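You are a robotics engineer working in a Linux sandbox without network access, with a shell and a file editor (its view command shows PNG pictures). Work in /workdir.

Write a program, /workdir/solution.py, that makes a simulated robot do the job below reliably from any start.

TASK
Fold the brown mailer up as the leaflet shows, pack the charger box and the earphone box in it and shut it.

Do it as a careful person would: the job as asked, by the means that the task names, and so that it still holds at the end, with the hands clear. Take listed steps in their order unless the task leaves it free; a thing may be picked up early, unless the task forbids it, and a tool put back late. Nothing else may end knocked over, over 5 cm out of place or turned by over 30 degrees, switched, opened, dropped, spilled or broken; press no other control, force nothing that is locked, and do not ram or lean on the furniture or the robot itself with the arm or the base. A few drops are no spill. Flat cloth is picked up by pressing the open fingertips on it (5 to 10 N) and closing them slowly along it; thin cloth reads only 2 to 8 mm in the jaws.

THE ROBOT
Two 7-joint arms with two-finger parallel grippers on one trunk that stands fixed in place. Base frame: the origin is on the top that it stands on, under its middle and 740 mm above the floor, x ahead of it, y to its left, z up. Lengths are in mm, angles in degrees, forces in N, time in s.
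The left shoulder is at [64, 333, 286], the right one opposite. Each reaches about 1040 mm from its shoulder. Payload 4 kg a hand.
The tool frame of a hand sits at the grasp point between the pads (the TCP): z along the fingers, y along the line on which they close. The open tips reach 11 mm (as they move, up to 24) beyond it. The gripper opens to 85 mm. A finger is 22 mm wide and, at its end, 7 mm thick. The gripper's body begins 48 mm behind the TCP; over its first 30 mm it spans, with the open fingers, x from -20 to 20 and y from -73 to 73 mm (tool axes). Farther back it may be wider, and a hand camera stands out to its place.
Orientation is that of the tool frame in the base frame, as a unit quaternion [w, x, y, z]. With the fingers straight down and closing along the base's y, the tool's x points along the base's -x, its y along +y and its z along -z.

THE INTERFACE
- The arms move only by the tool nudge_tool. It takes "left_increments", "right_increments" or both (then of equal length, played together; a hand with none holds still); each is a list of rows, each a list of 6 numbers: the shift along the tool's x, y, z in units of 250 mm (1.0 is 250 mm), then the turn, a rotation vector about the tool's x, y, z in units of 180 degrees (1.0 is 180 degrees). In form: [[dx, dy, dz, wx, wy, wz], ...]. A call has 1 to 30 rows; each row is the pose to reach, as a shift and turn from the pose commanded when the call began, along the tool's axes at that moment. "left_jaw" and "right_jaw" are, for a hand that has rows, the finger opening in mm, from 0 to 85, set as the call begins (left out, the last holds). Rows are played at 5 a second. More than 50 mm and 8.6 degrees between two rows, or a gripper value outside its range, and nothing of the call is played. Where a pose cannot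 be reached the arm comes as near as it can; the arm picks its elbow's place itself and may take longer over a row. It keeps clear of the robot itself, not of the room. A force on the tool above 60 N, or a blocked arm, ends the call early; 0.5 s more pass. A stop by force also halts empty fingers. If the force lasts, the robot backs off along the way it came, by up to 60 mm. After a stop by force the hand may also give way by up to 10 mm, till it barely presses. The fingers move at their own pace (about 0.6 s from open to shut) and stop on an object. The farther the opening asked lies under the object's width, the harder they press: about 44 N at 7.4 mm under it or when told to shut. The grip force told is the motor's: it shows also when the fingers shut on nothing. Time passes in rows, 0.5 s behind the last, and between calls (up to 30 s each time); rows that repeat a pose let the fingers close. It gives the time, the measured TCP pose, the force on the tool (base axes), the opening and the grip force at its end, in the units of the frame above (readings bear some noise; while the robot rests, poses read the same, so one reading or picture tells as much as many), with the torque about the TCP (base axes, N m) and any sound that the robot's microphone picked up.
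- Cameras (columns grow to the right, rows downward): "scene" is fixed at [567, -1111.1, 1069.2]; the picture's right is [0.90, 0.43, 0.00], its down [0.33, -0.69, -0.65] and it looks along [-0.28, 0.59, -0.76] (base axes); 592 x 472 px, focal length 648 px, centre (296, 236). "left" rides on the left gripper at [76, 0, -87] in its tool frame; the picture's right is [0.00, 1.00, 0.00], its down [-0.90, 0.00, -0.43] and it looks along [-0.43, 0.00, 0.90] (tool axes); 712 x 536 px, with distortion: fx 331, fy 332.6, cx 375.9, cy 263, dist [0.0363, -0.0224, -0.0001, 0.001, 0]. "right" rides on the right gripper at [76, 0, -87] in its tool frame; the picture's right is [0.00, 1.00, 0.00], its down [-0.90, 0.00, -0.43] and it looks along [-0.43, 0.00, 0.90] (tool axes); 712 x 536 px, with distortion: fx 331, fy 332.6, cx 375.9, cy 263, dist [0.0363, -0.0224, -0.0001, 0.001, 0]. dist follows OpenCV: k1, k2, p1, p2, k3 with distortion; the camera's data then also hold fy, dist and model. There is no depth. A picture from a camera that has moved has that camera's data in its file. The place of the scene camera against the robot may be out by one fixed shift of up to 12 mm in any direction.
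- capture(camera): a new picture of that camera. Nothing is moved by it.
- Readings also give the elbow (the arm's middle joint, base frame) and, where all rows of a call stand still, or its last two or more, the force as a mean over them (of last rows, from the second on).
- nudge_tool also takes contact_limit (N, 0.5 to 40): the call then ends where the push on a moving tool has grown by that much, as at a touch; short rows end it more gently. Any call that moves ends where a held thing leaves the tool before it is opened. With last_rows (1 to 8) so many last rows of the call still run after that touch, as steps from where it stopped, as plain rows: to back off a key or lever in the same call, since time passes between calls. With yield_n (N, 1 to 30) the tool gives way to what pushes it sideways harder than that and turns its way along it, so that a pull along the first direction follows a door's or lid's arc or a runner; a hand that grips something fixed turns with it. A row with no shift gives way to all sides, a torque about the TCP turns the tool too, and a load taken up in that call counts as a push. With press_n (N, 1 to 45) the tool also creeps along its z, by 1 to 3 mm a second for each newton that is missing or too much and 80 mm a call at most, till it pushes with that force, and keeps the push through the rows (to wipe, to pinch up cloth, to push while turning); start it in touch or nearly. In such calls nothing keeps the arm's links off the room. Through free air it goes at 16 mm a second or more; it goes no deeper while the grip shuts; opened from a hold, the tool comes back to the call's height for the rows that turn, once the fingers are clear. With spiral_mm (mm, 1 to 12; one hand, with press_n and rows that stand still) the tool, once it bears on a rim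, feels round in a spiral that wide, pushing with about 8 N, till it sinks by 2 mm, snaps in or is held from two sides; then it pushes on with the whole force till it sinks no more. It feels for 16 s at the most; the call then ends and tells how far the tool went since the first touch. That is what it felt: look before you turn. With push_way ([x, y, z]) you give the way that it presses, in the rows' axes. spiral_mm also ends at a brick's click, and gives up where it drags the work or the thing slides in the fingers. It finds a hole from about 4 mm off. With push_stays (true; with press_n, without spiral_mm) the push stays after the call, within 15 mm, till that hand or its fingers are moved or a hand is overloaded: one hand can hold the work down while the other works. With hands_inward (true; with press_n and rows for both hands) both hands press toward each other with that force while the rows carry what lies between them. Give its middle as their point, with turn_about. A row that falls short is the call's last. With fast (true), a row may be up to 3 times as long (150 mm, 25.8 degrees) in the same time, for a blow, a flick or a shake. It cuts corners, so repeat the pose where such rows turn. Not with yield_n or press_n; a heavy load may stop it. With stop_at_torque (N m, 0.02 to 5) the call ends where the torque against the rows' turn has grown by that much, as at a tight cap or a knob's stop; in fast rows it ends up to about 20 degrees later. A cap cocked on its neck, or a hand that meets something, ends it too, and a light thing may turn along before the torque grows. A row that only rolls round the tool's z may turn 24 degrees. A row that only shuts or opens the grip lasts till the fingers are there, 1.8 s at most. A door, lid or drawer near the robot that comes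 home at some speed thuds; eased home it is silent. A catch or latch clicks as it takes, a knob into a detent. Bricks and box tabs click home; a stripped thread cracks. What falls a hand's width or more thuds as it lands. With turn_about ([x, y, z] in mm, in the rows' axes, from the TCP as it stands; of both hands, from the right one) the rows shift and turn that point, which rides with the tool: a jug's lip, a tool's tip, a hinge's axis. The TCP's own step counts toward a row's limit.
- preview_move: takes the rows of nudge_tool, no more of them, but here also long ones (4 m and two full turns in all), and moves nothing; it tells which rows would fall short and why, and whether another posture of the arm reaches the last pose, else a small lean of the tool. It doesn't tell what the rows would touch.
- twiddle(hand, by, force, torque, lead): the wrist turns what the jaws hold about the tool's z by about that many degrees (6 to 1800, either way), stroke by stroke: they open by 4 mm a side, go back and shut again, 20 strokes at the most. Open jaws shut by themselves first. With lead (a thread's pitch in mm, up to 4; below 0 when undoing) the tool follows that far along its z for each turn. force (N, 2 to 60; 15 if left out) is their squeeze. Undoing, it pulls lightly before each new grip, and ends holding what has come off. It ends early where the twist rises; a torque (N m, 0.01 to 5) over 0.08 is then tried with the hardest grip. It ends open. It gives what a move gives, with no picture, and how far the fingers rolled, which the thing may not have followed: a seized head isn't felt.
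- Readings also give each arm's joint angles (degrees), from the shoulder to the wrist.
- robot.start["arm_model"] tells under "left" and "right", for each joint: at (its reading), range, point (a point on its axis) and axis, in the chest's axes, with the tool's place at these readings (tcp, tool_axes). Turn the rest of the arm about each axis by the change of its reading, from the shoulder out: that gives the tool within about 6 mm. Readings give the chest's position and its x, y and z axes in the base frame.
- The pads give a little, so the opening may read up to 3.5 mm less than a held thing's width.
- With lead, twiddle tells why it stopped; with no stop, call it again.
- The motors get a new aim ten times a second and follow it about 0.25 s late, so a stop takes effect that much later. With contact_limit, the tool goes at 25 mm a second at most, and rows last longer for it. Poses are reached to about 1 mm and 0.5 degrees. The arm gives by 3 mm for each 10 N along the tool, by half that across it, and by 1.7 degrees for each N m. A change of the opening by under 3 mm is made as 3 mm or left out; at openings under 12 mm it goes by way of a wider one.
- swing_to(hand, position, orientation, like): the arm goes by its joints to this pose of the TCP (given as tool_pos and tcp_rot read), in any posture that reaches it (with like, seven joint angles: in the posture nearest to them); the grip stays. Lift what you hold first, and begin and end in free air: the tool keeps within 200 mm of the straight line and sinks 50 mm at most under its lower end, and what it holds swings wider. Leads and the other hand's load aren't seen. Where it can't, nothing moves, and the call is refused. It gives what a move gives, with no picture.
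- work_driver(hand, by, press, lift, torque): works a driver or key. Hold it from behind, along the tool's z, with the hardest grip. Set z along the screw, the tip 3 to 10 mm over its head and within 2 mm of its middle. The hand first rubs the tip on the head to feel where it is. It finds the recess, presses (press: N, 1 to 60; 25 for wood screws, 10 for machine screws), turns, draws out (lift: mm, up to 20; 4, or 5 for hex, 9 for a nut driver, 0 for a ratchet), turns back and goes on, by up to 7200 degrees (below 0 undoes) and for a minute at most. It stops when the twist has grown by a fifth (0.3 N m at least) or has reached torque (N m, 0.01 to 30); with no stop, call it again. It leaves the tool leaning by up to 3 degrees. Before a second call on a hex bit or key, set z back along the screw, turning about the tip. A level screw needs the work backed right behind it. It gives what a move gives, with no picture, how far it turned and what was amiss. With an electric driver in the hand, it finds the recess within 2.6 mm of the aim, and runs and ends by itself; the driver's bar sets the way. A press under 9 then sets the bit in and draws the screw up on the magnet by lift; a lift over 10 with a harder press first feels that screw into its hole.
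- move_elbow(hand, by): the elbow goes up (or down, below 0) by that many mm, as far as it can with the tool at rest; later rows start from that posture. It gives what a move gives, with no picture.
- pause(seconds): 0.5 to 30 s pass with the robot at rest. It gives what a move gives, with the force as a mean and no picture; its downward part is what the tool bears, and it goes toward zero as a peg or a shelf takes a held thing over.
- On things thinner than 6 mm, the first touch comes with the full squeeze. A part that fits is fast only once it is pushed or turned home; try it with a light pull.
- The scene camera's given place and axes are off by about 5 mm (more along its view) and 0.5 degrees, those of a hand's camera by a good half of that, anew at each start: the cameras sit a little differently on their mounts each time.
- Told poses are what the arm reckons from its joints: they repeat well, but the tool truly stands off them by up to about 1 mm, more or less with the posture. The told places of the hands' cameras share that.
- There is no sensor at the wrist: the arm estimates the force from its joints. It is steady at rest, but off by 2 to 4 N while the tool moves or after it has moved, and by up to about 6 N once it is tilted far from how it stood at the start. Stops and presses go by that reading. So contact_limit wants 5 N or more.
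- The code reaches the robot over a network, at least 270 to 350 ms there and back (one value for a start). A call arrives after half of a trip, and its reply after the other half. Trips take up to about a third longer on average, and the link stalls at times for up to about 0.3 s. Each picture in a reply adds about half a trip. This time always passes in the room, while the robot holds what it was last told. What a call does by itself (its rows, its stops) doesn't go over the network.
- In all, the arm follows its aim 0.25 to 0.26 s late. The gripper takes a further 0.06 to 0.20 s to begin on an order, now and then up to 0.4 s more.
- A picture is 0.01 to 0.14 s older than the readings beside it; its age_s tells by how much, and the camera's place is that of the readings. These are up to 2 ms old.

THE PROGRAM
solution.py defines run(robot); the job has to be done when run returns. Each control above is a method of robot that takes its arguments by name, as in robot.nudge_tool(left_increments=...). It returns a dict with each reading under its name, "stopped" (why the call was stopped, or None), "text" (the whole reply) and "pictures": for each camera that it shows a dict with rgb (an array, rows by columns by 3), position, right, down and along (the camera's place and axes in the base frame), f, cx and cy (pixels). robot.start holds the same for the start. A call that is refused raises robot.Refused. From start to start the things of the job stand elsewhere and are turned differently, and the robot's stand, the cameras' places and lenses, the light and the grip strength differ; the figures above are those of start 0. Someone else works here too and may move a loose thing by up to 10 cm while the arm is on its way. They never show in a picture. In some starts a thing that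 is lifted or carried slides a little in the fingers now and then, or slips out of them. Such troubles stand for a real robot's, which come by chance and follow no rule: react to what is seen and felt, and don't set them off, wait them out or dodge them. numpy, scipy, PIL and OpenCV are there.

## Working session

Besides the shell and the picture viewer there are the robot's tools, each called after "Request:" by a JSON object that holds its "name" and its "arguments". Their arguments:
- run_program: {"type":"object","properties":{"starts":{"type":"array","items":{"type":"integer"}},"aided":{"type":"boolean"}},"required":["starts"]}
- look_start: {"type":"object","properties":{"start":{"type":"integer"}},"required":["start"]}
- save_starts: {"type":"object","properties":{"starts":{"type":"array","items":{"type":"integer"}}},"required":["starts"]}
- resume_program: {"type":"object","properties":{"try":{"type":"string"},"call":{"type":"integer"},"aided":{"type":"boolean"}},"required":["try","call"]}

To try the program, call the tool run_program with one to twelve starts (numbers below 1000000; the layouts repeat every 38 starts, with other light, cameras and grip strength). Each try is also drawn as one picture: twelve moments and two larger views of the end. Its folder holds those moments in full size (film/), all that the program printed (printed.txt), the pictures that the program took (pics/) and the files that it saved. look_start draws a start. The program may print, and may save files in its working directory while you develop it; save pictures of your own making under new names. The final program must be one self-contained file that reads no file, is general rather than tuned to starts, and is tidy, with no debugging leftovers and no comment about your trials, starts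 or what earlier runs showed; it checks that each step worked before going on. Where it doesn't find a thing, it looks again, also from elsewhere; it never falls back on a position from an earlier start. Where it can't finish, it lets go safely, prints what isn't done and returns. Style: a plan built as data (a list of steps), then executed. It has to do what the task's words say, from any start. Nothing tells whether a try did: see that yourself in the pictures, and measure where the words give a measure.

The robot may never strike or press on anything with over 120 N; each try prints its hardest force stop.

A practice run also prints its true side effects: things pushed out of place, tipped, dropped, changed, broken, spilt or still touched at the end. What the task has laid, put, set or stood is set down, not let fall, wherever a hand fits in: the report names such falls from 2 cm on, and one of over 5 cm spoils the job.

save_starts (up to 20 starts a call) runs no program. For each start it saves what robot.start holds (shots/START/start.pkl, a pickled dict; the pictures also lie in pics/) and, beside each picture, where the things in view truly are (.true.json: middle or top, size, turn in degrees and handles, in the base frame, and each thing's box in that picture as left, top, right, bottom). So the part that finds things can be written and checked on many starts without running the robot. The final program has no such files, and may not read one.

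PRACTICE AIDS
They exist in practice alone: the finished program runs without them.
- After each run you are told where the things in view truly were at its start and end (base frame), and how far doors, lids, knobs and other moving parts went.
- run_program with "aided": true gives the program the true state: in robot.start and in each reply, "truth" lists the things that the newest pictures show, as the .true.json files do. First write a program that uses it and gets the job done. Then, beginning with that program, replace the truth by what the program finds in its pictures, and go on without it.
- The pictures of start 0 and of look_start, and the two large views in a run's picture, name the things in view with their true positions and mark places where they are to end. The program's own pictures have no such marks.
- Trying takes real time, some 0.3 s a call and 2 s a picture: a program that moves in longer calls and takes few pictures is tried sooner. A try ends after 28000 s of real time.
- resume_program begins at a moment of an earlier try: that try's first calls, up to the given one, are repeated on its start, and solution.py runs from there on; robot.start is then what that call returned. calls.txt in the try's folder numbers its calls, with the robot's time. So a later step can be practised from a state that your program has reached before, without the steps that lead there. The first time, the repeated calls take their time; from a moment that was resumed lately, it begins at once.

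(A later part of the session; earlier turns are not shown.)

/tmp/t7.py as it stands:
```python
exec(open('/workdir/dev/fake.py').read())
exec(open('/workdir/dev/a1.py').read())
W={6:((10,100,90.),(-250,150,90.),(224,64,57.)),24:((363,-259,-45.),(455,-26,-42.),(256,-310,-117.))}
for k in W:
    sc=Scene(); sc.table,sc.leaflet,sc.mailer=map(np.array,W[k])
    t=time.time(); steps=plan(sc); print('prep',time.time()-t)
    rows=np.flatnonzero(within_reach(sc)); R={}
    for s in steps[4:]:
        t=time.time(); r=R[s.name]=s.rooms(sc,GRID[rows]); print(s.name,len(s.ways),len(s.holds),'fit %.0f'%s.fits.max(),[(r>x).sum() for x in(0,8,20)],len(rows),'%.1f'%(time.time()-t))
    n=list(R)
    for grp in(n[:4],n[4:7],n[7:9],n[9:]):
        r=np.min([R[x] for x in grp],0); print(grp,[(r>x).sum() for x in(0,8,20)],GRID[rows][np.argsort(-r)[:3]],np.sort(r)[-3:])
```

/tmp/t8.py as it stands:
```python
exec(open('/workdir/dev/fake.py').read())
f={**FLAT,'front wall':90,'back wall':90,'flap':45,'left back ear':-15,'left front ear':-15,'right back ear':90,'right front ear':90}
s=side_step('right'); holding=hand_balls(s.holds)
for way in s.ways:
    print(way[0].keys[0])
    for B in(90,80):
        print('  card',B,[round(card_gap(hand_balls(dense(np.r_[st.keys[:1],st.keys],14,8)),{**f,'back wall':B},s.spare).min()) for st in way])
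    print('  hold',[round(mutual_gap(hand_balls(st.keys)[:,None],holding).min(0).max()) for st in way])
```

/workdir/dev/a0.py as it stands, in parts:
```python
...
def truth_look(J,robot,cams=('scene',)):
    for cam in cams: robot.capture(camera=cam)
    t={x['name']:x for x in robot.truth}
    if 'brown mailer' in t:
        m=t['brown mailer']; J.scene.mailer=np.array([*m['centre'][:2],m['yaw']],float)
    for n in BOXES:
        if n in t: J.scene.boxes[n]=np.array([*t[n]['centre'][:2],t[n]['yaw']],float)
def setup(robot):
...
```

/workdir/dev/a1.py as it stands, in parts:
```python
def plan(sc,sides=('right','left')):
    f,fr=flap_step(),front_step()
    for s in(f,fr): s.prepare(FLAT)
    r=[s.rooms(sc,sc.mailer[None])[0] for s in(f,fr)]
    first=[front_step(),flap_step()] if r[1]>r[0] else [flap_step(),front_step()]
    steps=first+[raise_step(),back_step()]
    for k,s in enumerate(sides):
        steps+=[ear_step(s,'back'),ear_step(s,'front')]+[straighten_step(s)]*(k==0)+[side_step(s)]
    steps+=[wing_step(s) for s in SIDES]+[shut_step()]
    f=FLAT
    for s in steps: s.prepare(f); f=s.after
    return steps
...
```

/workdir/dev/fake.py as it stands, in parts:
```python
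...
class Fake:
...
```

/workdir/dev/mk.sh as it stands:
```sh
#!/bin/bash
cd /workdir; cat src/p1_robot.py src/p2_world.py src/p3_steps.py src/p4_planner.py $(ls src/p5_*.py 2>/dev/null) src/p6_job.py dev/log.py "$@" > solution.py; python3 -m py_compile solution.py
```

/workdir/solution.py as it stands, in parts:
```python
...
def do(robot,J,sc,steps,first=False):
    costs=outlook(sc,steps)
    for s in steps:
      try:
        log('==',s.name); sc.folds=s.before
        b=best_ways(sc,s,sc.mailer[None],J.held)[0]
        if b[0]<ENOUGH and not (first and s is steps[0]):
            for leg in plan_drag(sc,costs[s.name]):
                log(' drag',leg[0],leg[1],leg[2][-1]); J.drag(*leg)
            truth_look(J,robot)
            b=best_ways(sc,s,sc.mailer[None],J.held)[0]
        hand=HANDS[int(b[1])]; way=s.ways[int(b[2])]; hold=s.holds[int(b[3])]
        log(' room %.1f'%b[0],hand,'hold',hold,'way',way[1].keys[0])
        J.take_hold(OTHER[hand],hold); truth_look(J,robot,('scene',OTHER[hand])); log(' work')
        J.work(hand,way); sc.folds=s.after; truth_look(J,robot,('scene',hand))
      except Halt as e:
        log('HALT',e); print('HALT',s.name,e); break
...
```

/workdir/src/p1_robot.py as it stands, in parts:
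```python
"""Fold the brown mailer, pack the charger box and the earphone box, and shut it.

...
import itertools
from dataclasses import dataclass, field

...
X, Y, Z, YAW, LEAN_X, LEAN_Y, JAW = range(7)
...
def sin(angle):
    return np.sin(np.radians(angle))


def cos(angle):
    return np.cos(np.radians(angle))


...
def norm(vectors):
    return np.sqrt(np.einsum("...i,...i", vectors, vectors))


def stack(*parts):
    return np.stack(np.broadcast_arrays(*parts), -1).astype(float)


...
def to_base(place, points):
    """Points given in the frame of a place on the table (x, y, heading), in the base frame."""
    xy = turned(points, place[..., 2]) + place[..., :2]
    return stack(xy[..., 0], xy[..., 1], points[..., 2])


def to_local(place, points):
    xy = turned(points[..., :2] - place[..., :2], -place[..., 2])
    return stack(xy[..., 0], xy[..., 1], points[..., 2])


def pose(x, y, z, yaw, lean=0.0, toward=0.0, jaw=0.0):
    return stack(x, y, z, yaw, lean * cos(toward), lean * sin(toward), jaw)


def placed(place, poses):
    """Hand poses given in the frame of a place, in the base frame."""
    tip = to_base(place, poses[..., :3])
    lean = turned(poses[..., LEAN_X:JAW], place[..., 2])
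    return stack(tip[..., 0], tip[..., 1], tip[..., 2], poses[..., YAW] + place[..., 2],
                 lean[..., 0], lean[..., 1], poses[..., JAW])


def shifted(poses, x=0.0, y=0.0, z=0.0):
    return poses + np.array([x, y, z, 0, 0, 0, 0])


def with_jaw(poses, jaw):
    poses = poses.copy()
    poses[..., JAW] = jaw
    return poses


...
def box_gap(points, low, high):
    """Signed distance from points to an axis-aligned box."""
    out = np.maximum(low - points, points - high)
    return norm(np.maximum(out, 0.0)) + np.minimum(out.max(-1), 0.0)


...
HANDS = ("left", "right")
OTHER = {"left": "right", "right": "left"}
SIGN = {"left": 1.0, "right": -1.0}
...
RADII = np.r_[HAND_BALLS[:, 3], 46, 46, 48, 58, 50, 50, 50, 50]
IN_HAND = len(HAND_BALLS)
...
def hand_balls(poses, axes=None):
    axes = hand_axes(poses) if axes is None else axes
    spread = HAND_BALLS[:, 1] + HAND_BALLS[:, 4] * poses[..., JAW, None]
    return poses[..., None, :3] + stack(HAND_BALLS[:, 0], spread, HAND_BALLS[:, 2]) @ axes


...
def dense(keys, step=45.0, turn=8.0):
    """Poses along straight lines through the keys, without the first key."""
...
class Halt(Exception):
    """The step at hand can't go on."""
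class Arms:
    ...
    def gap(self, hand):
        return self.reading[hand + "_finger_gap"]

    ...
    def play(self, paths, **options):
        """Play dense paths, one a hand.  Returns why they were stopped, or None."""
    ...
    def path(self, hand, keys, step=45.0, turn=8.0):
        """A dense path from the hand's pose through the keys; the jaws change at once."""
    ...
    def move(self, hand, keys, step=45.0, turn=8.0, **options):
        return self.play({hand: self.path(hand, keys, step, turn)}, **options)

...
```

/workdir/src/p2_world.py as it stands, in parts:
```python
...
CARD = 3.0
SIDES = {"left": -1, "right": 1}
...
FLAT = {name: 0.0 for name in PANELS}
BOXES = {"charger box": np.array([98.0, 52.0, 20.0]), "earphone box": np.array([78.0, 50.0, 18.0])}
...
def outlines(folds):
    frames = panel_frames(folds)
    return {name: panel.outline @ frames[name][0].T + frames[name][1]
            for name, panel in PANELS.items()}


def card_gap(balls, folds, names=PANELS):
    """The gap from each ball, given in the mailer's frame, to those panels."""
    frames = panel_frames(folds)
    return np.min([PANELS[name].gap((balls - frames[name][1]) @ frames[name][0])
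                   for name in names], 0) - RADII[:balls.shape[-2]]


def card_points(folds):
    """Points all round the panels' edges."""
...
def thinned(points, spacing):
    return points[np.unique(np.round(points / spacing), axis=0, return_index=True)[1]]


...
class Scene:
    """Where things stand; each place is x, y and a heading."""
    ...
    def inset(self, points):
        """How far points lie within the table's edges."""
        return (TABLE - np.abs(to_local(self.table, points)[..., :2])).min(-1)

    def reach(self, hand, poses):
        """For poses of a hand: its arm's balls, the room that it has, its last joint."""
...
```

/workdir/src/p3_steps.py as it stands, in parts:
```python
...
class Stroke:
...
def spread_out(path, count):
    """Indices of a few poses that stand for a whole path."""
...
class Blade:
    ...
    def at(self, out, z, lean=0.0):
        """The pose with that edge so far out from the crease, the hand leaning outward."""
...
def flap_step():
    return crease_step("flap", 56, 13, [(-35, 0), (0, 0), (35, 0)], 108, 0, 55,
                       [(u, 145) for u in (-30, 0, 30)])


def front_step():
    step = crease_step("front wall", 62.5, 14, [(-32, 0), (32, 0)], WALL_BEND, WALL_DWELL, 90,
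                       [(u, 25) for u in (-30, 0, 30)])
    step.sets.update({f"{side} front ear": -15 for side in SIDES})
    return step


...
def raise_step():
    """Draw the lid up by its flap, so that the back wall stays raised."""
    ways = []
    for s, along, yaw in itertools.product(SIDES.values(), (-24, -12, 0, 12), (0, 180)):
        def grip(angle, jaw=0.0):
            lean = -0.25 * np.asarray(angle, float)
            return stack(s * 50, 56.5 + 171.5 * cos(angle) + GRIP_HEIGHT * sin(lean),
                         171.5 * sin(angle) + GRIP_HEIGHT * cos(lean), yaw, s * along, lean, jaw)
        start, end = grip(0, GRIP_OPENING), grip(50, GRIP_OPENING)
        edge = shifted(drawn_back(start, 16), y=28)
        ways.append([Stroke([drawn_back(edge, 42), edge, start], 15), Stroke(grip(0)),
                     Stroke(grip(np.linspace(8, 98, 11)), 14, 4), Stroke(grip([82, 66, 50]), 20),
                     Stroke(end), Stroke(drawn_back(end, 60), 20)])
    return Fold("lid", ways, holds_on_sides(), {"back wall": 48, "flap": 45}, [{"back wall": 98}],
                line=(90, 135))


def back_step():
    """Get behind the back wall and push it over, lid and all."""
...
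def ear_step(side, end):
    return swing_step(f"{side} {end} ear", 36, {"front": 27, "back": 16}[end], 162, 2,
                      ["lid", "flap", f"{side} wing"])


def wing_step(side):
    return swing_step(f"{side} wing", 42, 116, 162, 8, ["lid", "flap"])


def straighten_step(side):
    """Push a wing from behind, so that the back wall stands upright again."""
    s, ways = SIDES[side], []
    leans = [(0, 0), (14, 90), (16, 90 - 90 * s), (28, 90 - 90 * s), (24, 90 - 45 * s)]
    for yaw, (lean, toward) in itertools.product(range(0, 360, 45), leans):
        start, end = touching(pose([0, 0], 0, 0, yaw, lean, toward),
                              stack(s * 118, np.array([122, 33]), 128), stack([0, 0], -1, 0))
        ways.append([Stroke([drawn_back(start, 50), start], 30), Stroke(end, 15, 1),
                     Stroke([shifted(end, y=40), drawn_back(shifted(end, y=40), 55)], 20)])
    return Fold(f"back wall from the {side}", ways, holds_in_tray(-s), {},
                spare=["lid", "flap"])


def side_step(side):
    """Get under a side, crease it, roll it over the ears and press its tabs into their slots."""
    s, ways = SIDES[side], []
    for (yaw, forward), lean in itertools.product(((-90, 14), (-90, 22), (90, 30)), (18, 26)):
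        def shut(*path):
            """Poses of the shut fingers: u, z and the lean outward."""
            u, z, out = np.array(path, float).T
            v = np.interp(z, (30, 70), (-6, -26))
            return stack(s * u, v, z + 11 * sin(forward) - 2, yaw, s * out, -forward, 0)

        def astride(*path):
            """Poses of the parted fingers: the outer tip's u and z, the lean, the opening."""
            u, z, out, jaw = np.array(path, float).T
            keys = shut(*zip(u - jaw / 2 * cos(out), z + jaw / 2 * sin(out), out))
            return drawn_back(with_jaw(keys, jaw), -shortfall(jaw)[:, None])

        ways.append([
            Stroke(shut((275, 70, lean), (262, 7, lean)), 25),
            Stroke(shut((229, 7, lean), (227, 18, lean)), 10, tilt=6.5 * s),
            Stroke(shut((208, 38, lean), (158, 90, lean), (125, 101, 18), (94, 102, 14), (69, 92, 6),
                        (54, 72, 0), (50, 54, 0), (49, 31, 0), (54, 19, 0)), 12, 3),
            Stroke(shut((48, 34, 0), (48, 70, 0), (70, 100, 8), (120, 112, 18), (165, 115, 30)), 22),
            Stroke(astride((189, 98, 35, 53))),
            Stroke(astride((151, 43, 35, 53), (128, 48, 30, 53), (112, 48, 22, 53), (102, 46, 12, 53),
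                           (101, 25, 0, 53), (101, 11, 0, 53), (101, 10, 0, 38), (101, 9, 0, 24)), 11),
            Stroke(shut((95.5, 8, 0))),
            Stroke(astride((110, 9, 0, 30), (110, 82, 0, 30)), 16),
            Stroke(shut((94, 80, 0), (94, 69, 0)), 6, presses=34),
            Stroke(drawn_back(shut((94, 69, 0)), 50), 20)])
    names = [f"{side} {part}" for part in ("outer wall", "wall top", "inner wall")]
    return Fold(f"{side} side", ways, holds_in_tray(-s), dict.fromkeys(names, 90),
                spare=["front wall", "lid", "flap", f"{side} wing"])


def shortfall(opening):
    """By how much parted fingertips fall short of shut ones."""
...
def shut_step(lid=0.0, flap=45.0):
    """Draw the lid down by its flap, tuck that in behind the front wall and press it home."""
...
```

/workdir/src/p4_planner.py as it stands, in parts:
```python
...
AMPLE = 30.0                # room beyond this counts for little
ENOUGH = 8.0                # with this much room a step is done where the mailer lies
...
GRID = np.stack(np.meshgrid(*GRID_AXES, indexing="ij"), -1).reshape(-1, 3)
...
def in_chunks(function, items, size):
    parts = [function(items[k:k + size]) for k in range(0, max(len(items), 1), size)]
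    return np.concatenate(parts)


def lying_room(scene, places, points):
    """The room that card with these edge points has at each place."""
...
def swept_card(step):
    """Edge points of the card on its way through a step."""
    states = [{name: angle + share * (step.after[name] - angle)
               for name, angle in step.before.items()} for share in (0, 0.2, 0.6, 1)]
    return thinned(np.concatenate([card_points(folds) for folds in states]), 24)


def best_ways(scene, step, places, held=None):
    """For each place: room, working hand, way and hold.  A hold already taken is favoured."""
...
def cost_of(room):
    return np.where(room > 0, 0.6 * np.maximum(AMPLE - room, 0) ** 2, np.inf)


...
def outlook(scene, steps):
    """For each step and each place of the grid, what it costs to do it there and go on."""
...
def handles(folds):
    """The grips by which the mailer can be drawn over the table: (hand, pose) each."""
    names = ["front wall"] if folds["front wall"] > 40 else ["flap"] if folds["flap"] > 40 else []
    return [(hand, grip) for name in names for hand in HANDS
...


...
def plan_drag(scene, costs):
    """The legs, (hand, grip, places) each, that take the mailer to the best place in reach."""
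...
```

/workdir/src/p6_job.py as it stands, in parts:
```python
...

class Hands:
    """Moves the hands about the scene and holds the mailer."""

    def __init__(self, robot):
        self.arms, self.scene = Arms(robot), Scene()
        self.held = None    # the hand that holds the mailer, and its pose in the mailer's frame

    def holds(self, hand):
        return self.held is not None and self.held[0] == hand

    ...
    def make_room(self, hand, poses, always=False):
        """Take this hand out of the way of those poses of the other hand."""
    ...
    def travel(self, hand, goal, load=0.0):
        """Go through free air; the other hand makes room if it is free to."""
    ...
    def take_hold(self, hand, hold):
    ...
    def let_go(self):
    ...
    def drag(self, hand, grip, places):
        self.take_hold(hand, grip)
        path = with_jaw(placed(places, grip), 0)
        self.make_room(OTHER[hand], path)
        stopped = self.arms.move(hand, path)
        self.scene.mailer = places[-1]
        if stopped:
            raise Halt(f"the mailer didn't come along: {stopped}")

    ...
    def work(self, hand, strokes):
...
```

```bash
cd /workdir && python3 - <<'E'
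s=open('src/p3_steps.py').read()
i=s.index('def straighten_step'); j=s.index('def side_step')
s=s[:i]+s[j:]
s=s.replace('''        ways.append([
            Stroke(shut((275, 70, lean), (262, 7, lean)), 25),
''','''        beside, behind, pushed = (pose(s * u, v, 128, yaw, 28, 90 - 90 * s)
                                  for u, v in ((205, 100), (120, 118), (120, 44)))
        upright = [Stroke([shifted(beside, y=-90), beside, shifted(behind, s * 30, 14), behind], 28),
                   Stroke(pushed, 14, 1),
                   Stroke([shifted(pushed, y=36), shifted(beside, y=-20), shifted(beside, y=-90)], 22)]
        ways.append([
            *upright,
            Stroke(shut((275, 70, lean), (262, 7, lean)), 25),
''')
s=s.replace('''            Stroke(astride((189, 98, 35, 53))),
''','''            *upright,
            Stroke(astride((189, 98, 35, 53))),
''')
s=s.replace('''spare=["front wall", "lid", "flap", f"{side} wing"])


def shortfall''','''spare=["front wall", "lid", "flap"])


def shortfall''')
open('src/p3_steps.py','w').write(s)
s=open('src/p6_job.py').read()
s=s.replace('''        self.make_room(OTHER[hand], path)
        stopped''','''        self.make_room(OTHER[hand], path, self.arms.told[OTHER[hand]][Z] < 280)
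        stopped''')
open('src/p6_job.py','w').write(s)
s=open('dev/a1.py').read()
s=s.replace("+[straighten_step(s)]*(k==0)","")
open('dev/a1.py','w').write(s)
s=open('/tmp/t8.py').read()
s=s.replace("    print('  hold'","    print('  wing',[round(card_gap(hand_balls(dense(np.r_[st.keys[:1],st.keys],14,8)),{**f,'back wall':84},['right wing']).min()) for st in way])\n    print('  hold'")
open('/tmp/t8.py','w').write(s)
E
python3 /tmp/t8.py; sed -i 's/for grp in(n\[:4\],n\[4:7\],n\[7:9\],n\[9:\])/for grp in(n[:3],n[3:6],n[6:8],n[8:])/' /tmp/t7.py; python3 /tmp/t7.py | grep side
```

```text
[205.  10. 128. -90.  28.   0.   0.]
  card 90 [48, 24, 27, 135, 101, 9, 9, 48, 24, 27, 63, 17, 17, 13, 15, 39]
  card 80 [30, 27, 23, 135, 101, 19, 19, 30, 27, 23, 63, 17, 17, 17, 19, 54]
  wing [31, 12, -6, 121, 98, 51, 57, 31, 12, -6, 86, 42, 42, 42, 72, 96]
  hold [233, 201, 215, 282, 250, 60, 56, 233, 201, 215, 205, 71, 94, 91, 102, 111]
[205.  10. 128. -90.  28.   0.   0.]
  card 90 [48, 24, 27, 148, 114, 9, 9, 48, 24, 27, 63, 17, 17, 13, 15, 39]
  card 80 [30, 27, 23, 148, 114, 19, 19, 30, 27, 23, 63, 17, 17, 17, 19, 54]
  wing [31, 12, -6, 131, 106, 51, 57, 31, 12, -6, 86, 42, 42, 42, 72, 96]
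  hold [233, 201, 215, 295, 263, 60, 56, 233, 201, 215, 205, 71, 94, 91, 102, 111]
[205.  10. 128. -90.  28.   0.   0.]
  card 90 [48, 24, 27, 133, 99, 11, 18, 48, 24, 27, 63, 9, 9, 9, 18, 51]
  card 80 [30, 27, 23, 133, 99, 11, 18, 30, 27, 23, 63, 9, 9, 9, 18, 51]
  wing [31, 12, -6, 128, 107, 63, 69, 31, 12, -6, 88, 60, 61, 60, 80, 104]
  hold [233, 201, 215, 281, 249, 59, 56, 233, 201, 215, 205, 69, 93, 90, 102, 110]
[205.  10. 128. -90.  28.   0.   0.]
  card 90 [48, 24, 27, 146, 111, 11, 18, 48, 24, 27, 63, 9, 9, 9, 18, 51]
  card 80 [30, 27, 23, 146, 111, 11, 18, 30, 27, 23, 63, 9, 9, 9, 18, 51]
  wing [31, 12, -6, 138, 115, 63, 69, 31, 12, -6, 88, 60, 61, 60, 80, 104]
  hold [233, 201, 215, 294, 262, 59, 56, 233, 201, 215, 205, 69, 93, 90, 102, 110]
[205.  10. 128.  90.  28.   0.   0.]
  card 90 [48, 24, 27, 132, 97, 4, 5, 48, 24, 27, 63, 1, 1, 2, 17, 49]
  card 80 [30, 27, 23, 132, 97, 4, 12, 30, 27, 23, 63, 1, 1, 2, 17, 49]
  wing [31, 12, -6, 137, 117, 54, 60, 31, 12, -6, 90, 44, 46, 45, 80, 112]
  hold [233, 201, 215, 280, 248, 60, 57, 233, 201, 215, 205, 68, 92, 89, 102, 112]
[205.  10. 128.  90.  28.   0.   0.]
  card 90 [48, 24, 27, 145, 110, 4, 5, 48, 24, 27, 63, 1, 1, 2, 17, 49]
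  card 80 [30, 27, 23, 145, 110, 4, 12, 30, 27, 23, 63, 1, 1, 2, 17, 49]
  wing [31, 12, -6, 145, 124, 54, 60, 31, 12, -6, 90, 44, 46, 45, 80, 112]
  hold [233, 201, 215, 293, 261, 60, 57, 233, 201, 215, 205, 68, 92, 89, 102, 112]
right side 4 4 fit 28 [np.int64(386), np.int64(293), np.int64(189)] 3504 1.4
left side 4 2 fit 16 [np.int64(368), np.int64(278), np.int64(177)] 3504 1.2
['right back ear', 'right front ear', 'right side'] [np.int64(259), np.int64(194), np.int64(130)] [[280. 280.  30.]
['left back ear', 'left front ear', 'left side'] [np.int64(250), np.int64(188), np.int64(118)] [[ 280. -280.  150.]
right side 4 4 fit 28 [np.int64(119), np.int64(103), np.int64(67)] 5352 0.6
left side 4 2 fit 16 [np.int64(331), np.int64(281), np.int64(200)] 5352 0.8
['right back ear', 'right front ear', 'right side'] [np.int64(65), np.int64(56), np.int64(31)] [[ 360. -280.  -45.]
['left back ear', 'left front ear', 'left side'] [np.int64(265), np.int64(226), np.int64(162)] [[ 280. -360.   75.]
```

```bash
cd /workdir && sed -i 's/((205, 100), (120, 118), (120, 44))/((205, 110), (120, 126), (120, 47))/' src/p3_steps.py && cat > /tmp/t9.py <<'E'
exec(open('/workdir/dev/fake.py').read())
import glob,json
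def truth(s):
    o={}
    for f in glob.glob(f'/workdir/shots/{s}/pics/*.true.json'):
        for t in json.load(open(f))['things']: o[t['name']]=t
    return o
leans=[-36,-22,-11,0,11,22,36]
G=np.array([pose(0,0,5,yaw,l,0,74) for yaw in(0,180) for l in leans])
for k in range(38):
    t=truth(k); sc=Scene(); sc.table=np.array([0,0,90.])+[-2000,0,0]; sc.table[2]=-90; sc.table[0]=2000
    m=t['brown mailer']; out='%2d M%4d %4d %4d '%(k,*m['centre'][:2],m['yaw'])
    for n in BOXES:
        if n not in t: out+=' no '+n; continue
        pl=np.array([*t[n]['centre'][:2],t[n]['yaw']])
        loc=to_local(np.array([*m['centre'][:2],m['yaw']]),np.array(t[n]['centre']))
        out+=' | %4d %4d %4d d%3d'%(*pl,card_gap(loc[None],FLAT)[0]+13)
        for h in HANDS:
            r=sc.reach(h,placed(pl,G))[1]
            out+=' %s any%4d pack%4d'%(h[0],r.max(),max(r[5],r[7+1]))
    print(out)
E
python3 /tmp/t9.py
```

```text
 0 M 248 -243   62  |  126 -701  148 d230 l any-204 pack-237 r any  98 pack  98 |  153   53  -46 d 72 l any  53 pack  39 r any  39 pack  39
 1 M 203 -221   78  |  240 -520  161 d 53 l any -57 pack -84 r any 104 pack 104 |  157  249 -140 d218 l any   2 pack -54 r any  13 pack  13
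 2 M 239  397 -151  |  516  734   68 d174 l any 115 pack  45 r any-232 pack-304 |    0  170   25 d 87 l any  15 pack   3 r any  26 pack  12
 3 M 170   25   84  |  252 -360   64 d143 l any  83 pack  82 r any  64 pack  12 |  179  335  -36 d 78 l any  33 pack -17 r any  33 pack  30
 4 M 231  289   59  |  160 -120  135 d155 l any  93 pack  93 r any  15 pack -14 |   89  605  -93 d 93 l any 113 pack 113 r any -82 pack -82
 5 M 166  -28   92  |  210 -335 -141 d 77 l any  61 pack  58 r any  61 pack  10 |   13  224 -137 d 88 l any  -6 pack -11 r any  -2 pack -20
 6 M 224   64   57  |   18 -229   14 d126 l any -11 pack -18 r any -10 pack -69 |  182  334  122 d 59 l any  21 pack -33 r any  21 pack  19
 7 M 230 -406  -54  |   96 -102   64 d 93 l any  21 pack   9 r any   8 pack  -1 |  603 -584   -9 d149 l any-221 pack-260 r any 115 pack  27
 8 M 218  257   77  |   84 -109 -104 d155 l any  24 pack  -7 r any   5 pack   5 |   78  663 -134 d179 l any 100 pack 100 r any-131 pack-177
 9 M 192  -82  120  |  251 -406 -174 d 79 l any -24 pack -24 r any 104 pack  73 |  161  254   -9 d 91 l any  47 pack  -3 r any  47 pack  45
10 M 255 -416  -65  |  160  -51   81 d139 l any  40 pack  40 r any  22 pack  16 |  495 -569  -77 d 94 l any -79 pack-149 r any 105 pack  93
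11 M 257 -313  114  |  147 -620  -44 d 91 l any -87 pack-135 r any 104 pack 104 |   42 -165 -103 d 76 l any   9 pack  -7 r any  -7 pack  -7
12 M 231  245   55  |  119  -56  114 d 79 l any  47 pack  44 r any   9 pack -15 |   73  760 -111 d242 l any 110 pack  97 r any-180 pack-245
13 M 143  152 -104  |   61  560  131 d144 l any  98 pack  86 r any -24 pack -72 |  293 -124  126 d 87 l any 107 pack  69 r any  76 pack  76
14 M 269  -85   72  |  275 -467   -6 d130 l any -48 pack -61 r any 104 pack 104 |   16  157  177 d 79 l any  40 pack -10 r any  47 pack  43
15 M 285 -453  -35  |  106  -71 -130 d162 l any  11 pack   5 r any   2 pack  -8 |  568 -608  161 d 89 l any-203 pack-250 r any 115 pack  24
16 M 214  439 -150  |  653  528 -166 d193 l any 100 pack   4 r any-176 pack-224 |  126   80 -104 d111 l any   8 pack   2 r any  52 pack  52
17 M 188 -275   85  |  268 -619   10 d104 l any-244 pack-246 r any  91 pack  91 |  112  135   92 d170 l any  18 pack   9 r any  38 pack -21
18 M 299 -380  -68  |   95  -81 -129 d122 l any  15 pack  11 r any  -7 pack -14 |  552 -504  109 d 65 l any -48 pack-118 r any 109 pack  88
19 M 202 -252   87  |  230 -580  -72 d 94 l any  -7 pack -74 r any 109 pack 109 |   32  127  170 d141 l any  19 pack  -3 r any  19 pack  15
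20 M 191 -137  112  |  234 -559  132 d176 l any -15 pack -73 r any 113 pack 113 |   72  166  -34 d 94 l any  49 pack  13 r any  52 pack  52
21 M  74 -163  -86  |  278  199  132 d177 l any 108 pack 107 r any  99 pack  80 |  392 -468  142 d182 l any  28 pack -30 r any 109 pack 109
22 M 286 -411  -79  |  145 -134  -37 d 67 l any  82 pack  80 r any   4 pack   0 |  582 -580 -149 d 78 l any-322 pack-326 r any 115 pack  79
23 M 110 -161 -106  |  146  201  133 d126 l any  88 pack  31 r any  71 pack  71 |    5 -448  -59 d 73 l any  -7 pack  -7 r any  32 pack -22
24 M 256 -310 -117  |  102   70 -137 d189 l any   0 pack -28 r any  62 pack  45 |  551 -562   72 d 93 l any-167 pack-209 r any 115 pack  90
25 M 168  194   88  |   17 -159  -29 d126 l any  31 pack  21 r any  -4 pack  -9 |  184  546  113 d121 l any  93 pack  88 r any   4 pack -52
26 M 244 -176   60  |  295 -483  -36 d131 l any -23 pack -23 r any 113 pack 113 |  129  209  -77 d131 l any  51 pack  13 r any  31 pack  17
27 M 251 -406   -8  |  119 -106  -69 d 80 l any  58 pack  41 r any   6 pack -27 |  576 -573   38 d113 l any-301 pack-301 r any 115 pack  83
28 M 252  456 -158  |  513  698   25 d101 l any 115 pack  21 r any-255 pack-304 |   99  165 -177 d106 l any  32 pack -19 r any  59 pack  53
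29 M 225 -241   53  |   16  129  -28 d134 l any   6 pack   6 r any  11 pack   6 |  212 -519 -175 d 91 l any-132 pack-132 r any  91 pack  80
30 M 218  -23  101  |  233 -390  -38 d131 l any  21 pack -29 r any 107 pack  56 |   69  160  177 d 53 l any  23 pack -26 r any  57 pack  50
31 M 259  207  101  |   84 -185  -50 d188 l any  32 pack   7 r any -17 pack -17 |  236  593  -47 d151 l any  82 pack  82 r any-110 pack-143
32 M 171   32   50  |  197 -376  -17 d199 l any   6 pack -58 r any  83 pack  21 |  171  351    6 d100 l any  51 pack  -9 r any  13 pack  -5
33 M 217  165  112  |   16 -195 -147 d147 l any  33 pack  32 r any  21 pack -35 |   14  470  -54 d127 l any  75 pack  21 r any -21 pack -56
34 M 248  461 -120  |  478  658 -165 d 54 l any 113 pack  66 r any-236 pack-272 |   66  137 -159 d140 l any -18 pack -20 r any  57 pack  57
35 M 279 -416  -24  |  164   47  -91 d205 l any  26 pack  15 r any  49 pack  49 |  494 -627  -48 d 54 l any-137 pack-204 r any 111 pack  64
36 M 258 -216   59  |  233 -515  -52 d 81 l any -24 pack -24 r any 109 pack 109 no earphone box
37 M 180 -119   77  |  206 -641  -19 d271 l any-179 pack-203 r any  98 pack  98 |  139  223  -12 d 92 l any  44 pack  -6 r any  44 pack  41
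```

```bash
cd /workdir && cat >> src/p3_steps.py <<'E'


BOX_OPENING = 74.0
BOX_GRIPS = np.array([stack(along, 0, 5 + 0.3 * abs(side), yaw, lean, side, BOX_OPENING)
                      for along in (0, -14, 14, -27, 27) for lean in (0, -12, 12, -24, 24, -36, 36)
                      for side in (0, -10, 10) for yaw in (0, 180)])


class Pack:
    """A step that sets a box down in the tray, lengthwise from front to back."""

    def __init__(self, name, u, aside=None):
        self.name, self.place = name, np.array([u, 0.0, -90.0])
        self.grips = np.array([pose(along, 0, 5.5, 0, lean, 0, BOX_OPENING)
                               for along, lean in ((0, 22), (8, 16), (-4, 28))])
        width = BOXES[name][1]
        self.ways = []
        for down in with_jaw(shifted(placed(self.place, self.grips), z=CARD), 0):
            over, home = shifted(down, y=-3, z=76), shifted(down, y=6)
            free = with_jaw(home, width + 8)
            way = [Stroke([shifted(over, y=-50, z=6), over], 15),
                   Stroke([shifted(down, y=-3, z=45), shifted(down, z=8), down, home], 7),
                   Stroke(free), Stroke(shifted(free, y=-8, z=32), 12)]
            if aside:
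                start, end = (shifted(down, edge - width / 2 - 13 - u, 3) for edge in (u - 7, aside))
                way += [Stroke([shifted(start, z=26), start, end, shifted(end, -8)], 8)]
            last = way[-1].keys[-1]
            self.ways.append(way + [Stroke([shifted(last, y=-12, z=45), shifted(last, y=-60, z=95)], 20)])

    def prepare(self, before):
        self.before = self.after = before
        paths = [dense(np.concatenate([s.keys for s in way]), 14, 8) for way in self.ways]
        self.samples = np.array([path[spread_out(path, 5)] for path in paths])

    def choices(self, scene, places):
        """The room that each hand has for each way at each place, the box's grip included."""
        rooms = np.array([scene.reach(hand, placed(places[:, None, None], self.samples))[1].min(-1)
                          for hand in HANDS]).swapaxes(0, 1)
        if self.name in scene.boxes:
            rooms = np.minimum(rooms, [grip_room(scene, hand, self.name, self.grips) for hand in HANDS])
        lying = lying_room(scene, places, card_points(self.before))
        return np.minimum(rooms, 2 * lying[:, None, None] + 6) - np.arange(len(self.ways))

    def rooms(self, scene, places):
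        return in_chunks(lambda some: self.choices(scene, some).max((1, 2)), places, 500)
E
cat >> src/p4_planner.py <<'E'


def grip_room(scene, hand, name, grips, places=None):
    """The room that a hand has to take a box by these grips, where it lies or at those places."""
    places = scene.boxes[name] if places is None else places[:, None]
    poses = placed(places, grips)
    balls, room, _ = scene.reach(hand, poses)
    room = np.minimum(room, scene.reach(hand, shifted(poses, z=70))[1])
    low = balls[..., :IN_HAND, :]
    gaps = [room] + [(scene.box_gap(low, other) - RADII[:IN_HAND]).min(-1) + 4
                     for other in scene.boxes if other != name]
    raised = [panel for panel, outline in outlines(scene.folds).items() if outline[:, 2].max() > 8]
    if raised:
        gaps.append(card_gap(to_local(scene.mailer, low), scene.folds, raised).min(-1))
    return np.min(gaps, 0)


def footprint(step, place):
    """Points on the table that the card or the fingers may pass over in a step."""
    tips = np.concatenate([step.samples.reshape(-1, 7)])[:, :3]
    ring = 35 * stack(cos(np.arange(0, 360, 60)), sin(np.arange(0, 360, 60)), 0)
    points = np.r_[swept_card(step), (tips[tips[:, Z] < 45][:, None] + ring).reshape(-1, 3)]
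    return to_base(place, thinned(points[points[:, 2] < 45] * [1, 1, 0], 24))


def trail(folds, legs):
    """Points on the table that the card passes over as it is drawn along."""
    points = card_points(folds)
    places = np.concatenate([leg[2] for leg in legs])
    swept = to_base(places[:, None], points[points[:, 2] < 45] * [1, 1, 0])
    return thinned(swept.reshape(-1, 3), 16)


def ground_needed(scene, steps, costs):
    """Points on the table that the card is likely to pass over in these steps."""
    scene, ground = replace(scene), []
    for step in steps:
        scene.folds = step.before
        if handles(scene.folds) and step.rooms(replace(scene, boxes={}), scene.mailer[None])[0] < ENOUGH:
            legs = plan_drag(scene, costs[step.name])
            ground.append(trail(scene.folds, legs))
            scene.mailer = legs[-1][2][-1]
        ground.append(footprint(step, scene.mailer))
    return thinned(np.concatenate(ground), 24)


def plan_parking(scene, name, packing_grips, ground):
    """Choices of (hand, grip, place) that take a box off that ground, the best first."""
    spots = GRID[(GRID[:, 2] % 30 == 0)]
    spots = np.r_[spots, spots[spots[:, 0] < 400] - [360, 0, 0]]
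    spots = spots[scene.inset(spots * [1, 1, 0]) > 75]
    others = [place[None, :2] for other, place in scene.boxes.items() if other != name]
    apart = in_chunks(lambda some: norm(some[:, None, :2] - ground[:, :2]).min(-1), spots, 500) - 56
    for other in others:
        apart = np.minimum(apart, 2 * (norm(spots[:, :2] - other) - 125))
    spots, apart = spots[apart > 10], apart[apart > 10]
    awkward = norm(BOX_GRIPS[:, [X, LEAN_X, LEAN_Y]] * [0.3, 0.1, 1.0])
    found = []
    for hand in HANDS:
        ease = np.minimum(grip_room(scene, hand, name, BOX_GRIPS), AMPLE) - awkward
        later = grip_room(scene, hand, name, packing_grips[:1], spots)[:, 0]
        for index in [k for k in np.argsort(-ease)[:6] if ease[k] + awkward[k] > -4]:
            level = BOX_GRIPS[index] * [1, 1, 1, 1, 1, 0, 1]
            room = np.minimum(grip_room(scene, hand, name, level[None], spots)[:, 0], later)
            merit = (3 * ease[index] + 3 * np.minimum(room, AMPLE) + np.minimum(apart, 130)
                     - 0.05 * norm(spots[:, :2] - scene.boxes[name][:2]) - 999 * (room < ENOUGH))
            found += [(merit[k], hand, BOX_GRIPS[index], spots[k]) for k in np.argsort(-merit)[:2]]
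    return [choice[1:] for choice in sorted(found, key=lambda choice: -choice[0]) if choice[0] > -500]
E
sed -i 's/from dataclasses import dataclass, field/from dataclasses import dataclass, field, replace/' src/p1_robot.py
cat >> src/p6_job.py <<'E'

    def grip_box(self, hand, name, grip):
        """Take a box from the table and lift it."""
        down = placed(self.scene.boxes[name], grip)
        above = shifted(down, z=70)
        self.travel(hand, above)
        if self.arms.move(hand, [shifted(down, z=25), down], 12):
            raise Halt(f"the {hand} hand didn't get down round the {name}")
        self.arms.move(hand, with_jaw(down, 0))
        self.arms.move(hand, with_jaw(above, 0), 15)
        del self.scene.boxes[name]
        self.check_grip(hand, name)

    def check_grip(self, hand, name):
        if abs(self.arms.gap(hand) - BOXES[name][1] + 1.5) > 4.5:
            raise Halt(f"the {hand} hand doesn't hold the {name}")

    def park(self, name, hand, grip, place):
        self.let_go()
        self.grip_box(hand, name, grip)
        down = with_jaw(placed(place, grip * [1, 1, 1, 1, 1, 0, 1]), 0)
        self.travel(hand, shifted(down, z=60), LOAD)
        self.arms.move(hand, [shifted(down, z=12), down], 8)
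        self.arms.move(hand, with_jaw(down, BOX_OPENING))
        self.arms.move(hand, with_jaw(shifted(down, z=70), BOX_OPENING), 25)
        self.scene.boxes[name] = place

    def pack(self, hand, name, grip, strokes):
        self.let_go()
        self.grip_box(hand, name, grip)
        self.travel(hand, self.at(strokes[0].keys[0]), LOAD)
        self.check_grip(hand, name)
        self.work(hand, strokes)
E
sed -i 's/^class Hands:/LOAD = 16.0     # a held box reaches this far under the fingertips\n\n\nclass Hands:/' src/p6_job.py
cat > dev/a1.py <<'E'
def plan(sc,sides=('right','left')):
    f,fr=flap_step(),front_step()
    for s in(f,fr): s.prepare(FLAT)
    r=[s.rooms(sc,sc.mailer[None])[0] for s in(f,fr)]
    first=[front_step(),flap_step()] if r[1]>r[0] else [flap_step(),front_step()]
    steps=first+[raise_step(),back_step()]
    for k,s in enumerate(sides):
        steps+=[ear_step(s,'back'),ear_step(s,'front')]+[side_step(s)]
    steps+=[wing_step(s) for s in SIDES]+[Pack('charger box',24,48),Pack('earphone box',-26),shut_step()]
    f=FLAT
    for s in steps: s.prepare(f); f=s.after
    return steps
def do(robot,J,sc,steps,first=False):
    costs=outlook(replace(sc,boxes={}),steps)
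    packs=[s for s in steps if isinstance(s,Pack)]
    def clear(ground,rest):
        for p in packs:
            if p.name in sc.boxes:
                easy=max(grip_room(sc,h,p.name,p.grips).max() for h in HANDS)
                if sc.box_gap(ground,p.name).min()<22 or easy<ENOUGH:
                    ch=plan_parking(sc,p.name,p.grips,np.r_[ground,ground_needed(sc,rest,costs)])
                    log(' park',p.name,easy,ch[0]); J.park(p.name,*ch[0]); truth_look(J,robot)
    for k,s in enumerate(steps):
      try:
        log('==',s.name); sc.folds=s.before
        if k==0: clear(ground_needed(sc,steps,costs),steps)
        if s.rooms(sc,sc.mailer[None])[0]<ENOUGH and not (first and s is steps[0]):
            c=costs[s.name]
            if s in packs: c=c+cost_of(s.rooms(sc,GRID))
            legs=plan_drag(sc,c); clear(trail(sc.folds,legs),steps[k:])
            for leg in legs:
                log(' drag',leg[0],leg[1],leg[2][-1]); J.drag(*leg)
            truth_look(J,robot)
        if s in packs:
            truth_look(J,robot,('scene','left','right'))
            r=s.choices(sc,sc.mailer[None])[0]; h,w=np.unravel_index(r.argmax(),r.shape); log(' room',r); log(' work')
            J.pack(HANDS[h],s.name,s.grips[w],s.ways[w]); truth_look(J,robot,('scene',HANDS[h]))
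            for n in BOXES:
                if n in sc.boxes: log(' room box',n,to_local(sc.mailer,sc.boxes[n]*[1,1,0]),sc.boxes[n][2]-sc.mailer[2])
            sc.packed.append(s.name)
            for n in sc.packed: sc.boxes.pop(n,None)
            continue
        for n in sc.packed: sc.boxes.pop(n,None)
        clear(footprint(s,sc.mailer),steps[k:])
        b=best_ways(sc,s,sc.mailer[None],J.held)[0]
        hand=HANDS[int(b[1])]; way=s.ways[int(b[2])]; hold=s.holds[int(b[3])]
        log(' room %.1f'%b[0],hand,'hold',hold,'way',way[1].keys[0])
        if b[0]<-5: raise Halt('no room')
        J.take_hold(OTHER[hand],hold); truth_look(J,robot,('scene',OTHER[hand])); log(' work')
        J.work(hand,way); sc.folds=s.after; truth_look(J,robot,('scene',hand))
        now={x['name'][13:]:x['now'] for x in robot.truth if 'now' in x}
        if s.name.endswith('side') and now.get(s.name[:-4]+'outer wall',90)<80: raise Halt('sprang open')
      except Halt as e:
        log('HALT',e); print('HALT',s.name,e); break
E
python3 - <<'E'
s=open('/workdir/dev/a0.py').read()
s=s.replace("        if n in t: J.scene","        if n in t and t[n]['centre'][2]<30: J.scene")
open('/workdir/dev/a0.py','w').write(s)
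E
cat > /tmp/t10.py <<'E'
exec(open('/workdir/dev/fake.py').read())
exec(open('/workdir/dev/a1.py').read())
f={n:90. for n in FLAT}; f.update({'lid':0,'flap':45})
for p in(Pack('charger box',24,48),Pack('earphone box',-26)):
  for way in p.ways:
    print(way[0].keys[0])
    for B,W in((90,90),(87,98)):
        g={**f,'back wall':B,'left wing':W,'right wing':W}
        for names in(['front wall'],['lid','flap'],['left wing','right wing'],['left inner wall','right inner wall']):
            print('  ',B,names,[round(card_gap(hand_balls(with_jaw(dense(np.r_[st.keys[:1],st.keys],14,8),max(st.keys[0,JAW],50*(k<2)))),g,names).min()) for k,st in enumerate(way)])
def log(*a): print(*a)
def truth_look(*a): pass
r=Fake(6); J=Hands(r); sc=J.scene; sc.table,sc.leaflet,sc.mailer=map(np.array,((10,100,90.),(-250,150,90.),(224,64,57.)))
sc.boxes={'charger box':np.array([18,-229,14.]),'earphone box':np.array([182,334,122.])}
J.check_grip=lambda *a:None; r.truth=[]
a=J.arms
a.play({h:a.path(h,[shifted(a.told[h],z=330-a.told[h][Z]),pose(380,170*SIGN[h],330,-90*SIGN[h],0,0,85)]) for h in HANDS})
t=time.time(); do(r,J,sc,plan(sc),True); print(time.time()-t,r.n,r.rows)
E
python3 /tmp/t10.py 2>&1 | grep -v "short\|edge\|work"
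```

```text
[ 24.  -53.   90.5 -90.    0.  -22.    0. ]
   90 ['front wall'] [-8, -5, 0, 11, -3, -5]
   90 ['lid', 'flap'] [73, 67, 63, 69, 56, 78]
   90 ['left wing', 'right wing'] [68, 56, 55, 62, 32, 65]
   90 ['left inner wall', 'right inner wall'] [-11, -18, -17, -16, -17, -13]
   87 ['front wall'] [-8, -5, 0, 11, -3, -5]
   87 ['lid', 'flap'] [75, 69, 65, 71, 57, 81]
   87 ['left wing', 'right wing'] [71, 61, 60, 67, 38, 70]
   87 ['left inner wall', 'right inner wall'] [-11, -18, -17, -16, -17, -13]
[ 24.  -61.   90.5 -90.    0.  -16.    0. ]
   90 ['front wall'] [-8, -1, 4, 11, 1, -7]
   90 ['lid', 'flap'] [78, 70, 68, 74, 52, 80]
   90 ['left wing', 'right wing'] [72, 56, 55, 64, 32, 67]
   90 ['left inner wall', 'right inner wall'] [-10, -20, -20, -14, -20, -12]
   87 ['front wall'] [-8, -1, 4, 11, 1, -7]
   87 ['lid', 'flap'] [81, 73, 70, 77, 52, 83]
   87 ['left wing', 'right wing'] [75, 61, 60, 69, 38, 72]
   87 ['left inner wall', 'right inner wall'] [-10, -20, -20, -14, -20, -12]
[ 24.  -49.   90.5 -90.    0.  -28.    0. ]
   90 ['front wall'] [-9, -13, -8, 5, -11, -4]
   90 ['lid', 'flap'] [71, 65, 61, 67, 54, 78]
   90 ['left wing', 'right wing'] [66, 59, 59, 63, 35, 66]
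   90 ['left inner wall', 'right inner wall'] [-11, -21, -15, -19, -17, -15]
   87 ['front wall'] [-9, -13, -8, 5, -11, -4]
   87 ['lid', 'flap'] [73, 67, 63, 69, 57, 80]
   87 ['left wing', 'right wing'] [69, 63, 62, 68, 41, 71]
   87 ['left inner wall', 'right inner wall'] [-11, -21, -15, -19, -17, -15]
[-26.  -53.   90.5 -90.    0.  -22.    0. ]
   90 ['front wall'] [-8, -5, 0, 11, 13]
   90 ['lid', 'flap'] [51, 42, 41, 49, 61]
   90 ['left wing', 'right wing'] [29, 24, 24, 29, 35]
   90 ['left inner wall', 'right inner wall'] [-11, -16, -11, -15, -10]
   87 ['front wall'] [-8, -5, 0, 11, 13]
   87 ['lid', 'flap'] [54, 45, 44, 52, 64]
   87 ['left wing', 'right wing'] [35, 30, 30, 36, 41]
   87 ['left inner wall', 'right inner wall'] [-11, -16, -11, -15, -10]
[-26.  -61.   90.5 -90.    0.  -16.    0. ]
   90 ['front wall'] [-8, -1, 4, 11, 10]
   90 ['lid', 'flap'] [57, 48, 48, 56, 68]
   90 ['left wing', 'right wing'] [35, 24, 23, 31, 40]
   90 ['left inner wall', 'right inner wall'] [-10, -14, -12, -14, -9]
   87 ['front wall'] [-8, -1, 4, 11, 10]
   87 ['lid', 'flap'] [60, 50, 50, 59, 71]
   87 ['left wing', 'right wing'] [40, 30, 30, 38, 47]
   87 ['left inner wall', 'right inner wall'] [-10, -14, -12, -14, -9]
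[-26.  -49.   90.5 -90.    0.  -28.    0. ]
   90 ['front wall'] [-9, -13, -8, 5, 15]
   90 ['lid', 'flap'] [48, 39, 38, 46, 59]
   90 ['left wing', 'right wing'] [27, 28, 27, 30, 33]
   90 ['left inner wall', 'right inner wall'] [-11, -18, -15, -17, -10]
   87 ['front wall'] [-9, -13, -8, 5, 15]
   87 ['lid', 'flap'] [51, 42, 42, 50, 62]
   87 ['left wing', 'right wing'] [32, 34, 33, 36, 39]
   87 ['left inner wall', 'right inner wall'] [-11, -18, -15, -17, -10]
== front wall
 park charger box -16.96365451574799 ('right', array([-27.,   0.,   5., 180., -36.,   0.,  74.]), array([-160., -280.,   90.]))
HALT there is no clear way for the right hand
HALT front wall there is no clear way for the right hand
91.95500493049622 8 146
```

```bash
cd /workdir && sed -i "s/f.update({'lid':0,'flap':45})/f.update({'floor':0,'lid':0,'flap':45})/" /tmp/t10.py && python3 - <<'E'
s=open('/tmp/t10.py').read()
s=s[:s.index('def log')]
exec(s)
r=Fake(6); J=Hands(r); sc=J.scene; sc.table,sc.leaflet,sc.mailer=map(np.array,((10,100,90.),(-250,150,90.),(224,64,57.)))
sc.boxes={'charger box':np.array([18,-229,14.]),'earphone box':np.array([182,334,122.])}
for h in HANDS:
    room=grip_room(sc,h,'charger box',BOX_GRIPS)
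    for k in np.argsort(-room)[:8]: print(h,BOX_GRIPS[k],room[k],placed(sc.boxes['charger box'],BOX_GRIPS[k]))
E
```

```text
[ 24.  -53.   90.5 -90.    0.  -22.    0. ]
   90 ['front wall'] [24, 13, 17, 26, 15, 17]
   90 ['lid', 'flap'] [4, 17, 35, 25, 26, 21]
   90 ['left wing', 'right wing'] [17, 16, 19, 17, 17, 40]
   90 ['left inner wall', 'right inner wall'] [37, 10, 8, 19, 16, 62]
   87 ['front wall'] [24, 13, 17, 26, 15, 17]
   87 ['lid', 'flap'] [15, 26, 42, 34, 34, 31]
   87 ['left wing', 'right wing'] [19, 18, 24, 21, 18, 40]
   87 ['left inner wall', 'right inner wall'] [37, 10, 8, 19, 16, 62]
[ 24.  -61.   90.5 -90.    0.  -16.    0. ]
   90 ['front wall'] [23, 13, 19, 23, 16, 13]
   90 ['lid', 'flap'] [-2, 13, 29, 21, 22, 17]
   90 ['left wing', 'right wing'] [17, 16, 18, 16, 16, 39]
   90 ['left inner wall', 'right inner wall'] [37, 11, 8, 19, 17, 63]
   87 ['front wall'] [23, 13, 19, 23, 16, 13]
   87 ['lid', 'flap'] [9, 22, 36, 30, 30, 26]
   87 ['left wing', 'right wing'] [21, 19, 22, 20, 18, 40]
   87 ['left inner wall', 'right inner wall'] [37, 11, 8, 19, 17, 63]
[ 24.  -49.   90.5 -90.    0.  -28.    0. ]
   90 ['front wall'] [24, 7, 12, 23, 9, 19]
   90 ['lid', 'flap'] [13, 25, 44, 33, 34, 29]
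   90 ['left wing', 'right wing'] [18, 19, 25, 20, 20, 43]
   90 ['left inner wall', 'right inner wall'] [36, 8, 7, 18, 13, 60]
   87 ['front wall'] [24, 7, 12, 23, 9, 19]
   87 ['lid', 'flap'] [25, 35, 51, 42, 42, 40]
   87 ['left wing', 'right wing'] [18, 21, 29, 24, 22, 43]
   87 ['left inner wall', 'right inner wall'] [36, 8, 7, 18, 13, 60]
[-26.  -53.   90.5 -90.    0.  -22.    0. ]
   90 ['front wall'] [24, 13, 17, 26, 36]
   90 ['lid', 'flap'] [4, 17, 35, 25, 15]
   90 ['left wing', 'right wing'] [16, 15, 19, 16, 23]
   90 ['left inner wall', 'right inner wall'] [35, 9, 7, 18, 33]
   87 ['front wall'] [24, 13, 17, 26, 36]
   87 ['lid', 'flap'] [15, 26, 42, 34, 26]
   87 ['left wing', 'right wing'] [18, 17, 23, 20, 24]
   87 ['left inner wall', 'right inner wall'] [35, 9, 7, 18, 33]
[-26.  -61.   90.5 -90.    0.  -16.    0. ]
   90 ['front wall'] [23, 13, 19, 23, 31]
   90 ['lid', 'flap'] [-2, 13, 29, 21, 9]
   90 ['left wing', 'right wing'] [17, 15, 17, 15, 25]
   90 ['left inner wall', 'right inner wall'] [35, 9, 7, 18, 33]
   87 ['front wall'] [23, 13, 19, 23, 31]
   87 ['lid', 'flap'] [9, 22, 36, 30, 20]
   87 ['left wing', 'right wing'] [20, 18, 21, 20, 28]
   87 ['left inner wall', 'right inner wall'] [35, 9, 7, 18, 33]
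[-26.  -49.   90.5 -90.    0.  -28.    0. ]
   90 ['front wall'] [24, 7, 12, 23, 38]
   90 ['lid', 'flap'] [13, 25, 44, 33, 24]
   90 ['left wing', 'right wing'] [17, 18, 24, 20, 23]
   90 ['left inner wall', 'right inner wall'] [35, 6, 6, 17, 32]
   87 ['front wall'] [24, 7, 12, 23, 38]
   87 ['lid', 'flap'] [25, 35, 51, 42, 36]
   87 ['left wing', 'right wing'] [17, 20, 29, 24, 23]
   87 ['left inner wall', 'right inner wall'] [35, 6, 6, 17, 32]
left [ 27.   0.   8. 180.  36.  10.  74.] 0.5329587189448262 [  44.2 -222.5    8.   194.    32.5   18.4   74. ]
left [27.  0.  8.  0. 36. 10. 74.] 0.5329587189448262 [  44.2 -222.5    8.    14.    32.5   18.4   74. ]
left [ 27.   0.   8. 180.  24.  10.  74.] -0.15976321231373447 [  44.2 -222.5    8.   194.    20.9   15.5   74. ]
left [27.  0.  8.  0. 24. 10. 74.] -0.15976321231373447 [  44.2 -222.5    8.    14.    20.9   15.5   74. ]
left [-27.   0.   8.   0.  12.  10.  74.] -0.7511792529112427 [  -8.2 -235.5    8.    14.     9.2   12.6   74. ]
left [-27.   0.   8. 180.  12.  10.  74.] -0.7511792529112569 [  -8.2 -235.5    8.   194.     9.2   12.6   74. ]
left [27.  0.  8.  0. 12. 10. 74.] -0.8188599633450195 [  44.2 -222.5    8.    14.     9.2   12.6   74. ]
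left [ 27.   0.   8. 180.  12.  10.  74.] -0.8188599633450195 [  44.2 -222.5    8.   194.     9.2   12.6   74. ]
right [-27.   0.   8. 180. -36.  10.  74.] 15.343424188994007 [  -8.2 -235.5    8.   194.   -37.3    1.    74. ]
right [-27.   0.   5. 180. -36.   0.  74.] 11.928180834555533 [  -8.2 -235.5    5.   194.   -34.9   -8.7   74. ]
right [-14.   0.   8. 180. -36.  10.  74.] 8.205375934870403 [   4.4 -232.4    8.   194.   -37.3    1.    74. ]
right [-27.   0.   8.   0. -36.  10.  74.] 7.720038842391119 [  -8.2 -235.5    8.    14.   -37.3    1.    74. ]
right [-14.   0.   8.   0. -36.  10.  74.] 5.830159685793532 [   4.4 -232.4    8.    14.   -37.3    1.    74. ]
right [  0.   0.   8. 180. -36.  10.  74.] 2.292560065299 [  18.  -229.     8.   194.   -37.3    1.    74. ]
right [  0.   0.   8.   0. -36.  10.  74.] 2.2925600652989857 [  18.  -229.     8.    14.   -37.3    1.    74. ]
right [-14.   0.   5. 180. -36.   0.  74.] 1.8533738654288356 [   4.4 -232.4    5.   194.   -34.9   -8.7   74. ]
```

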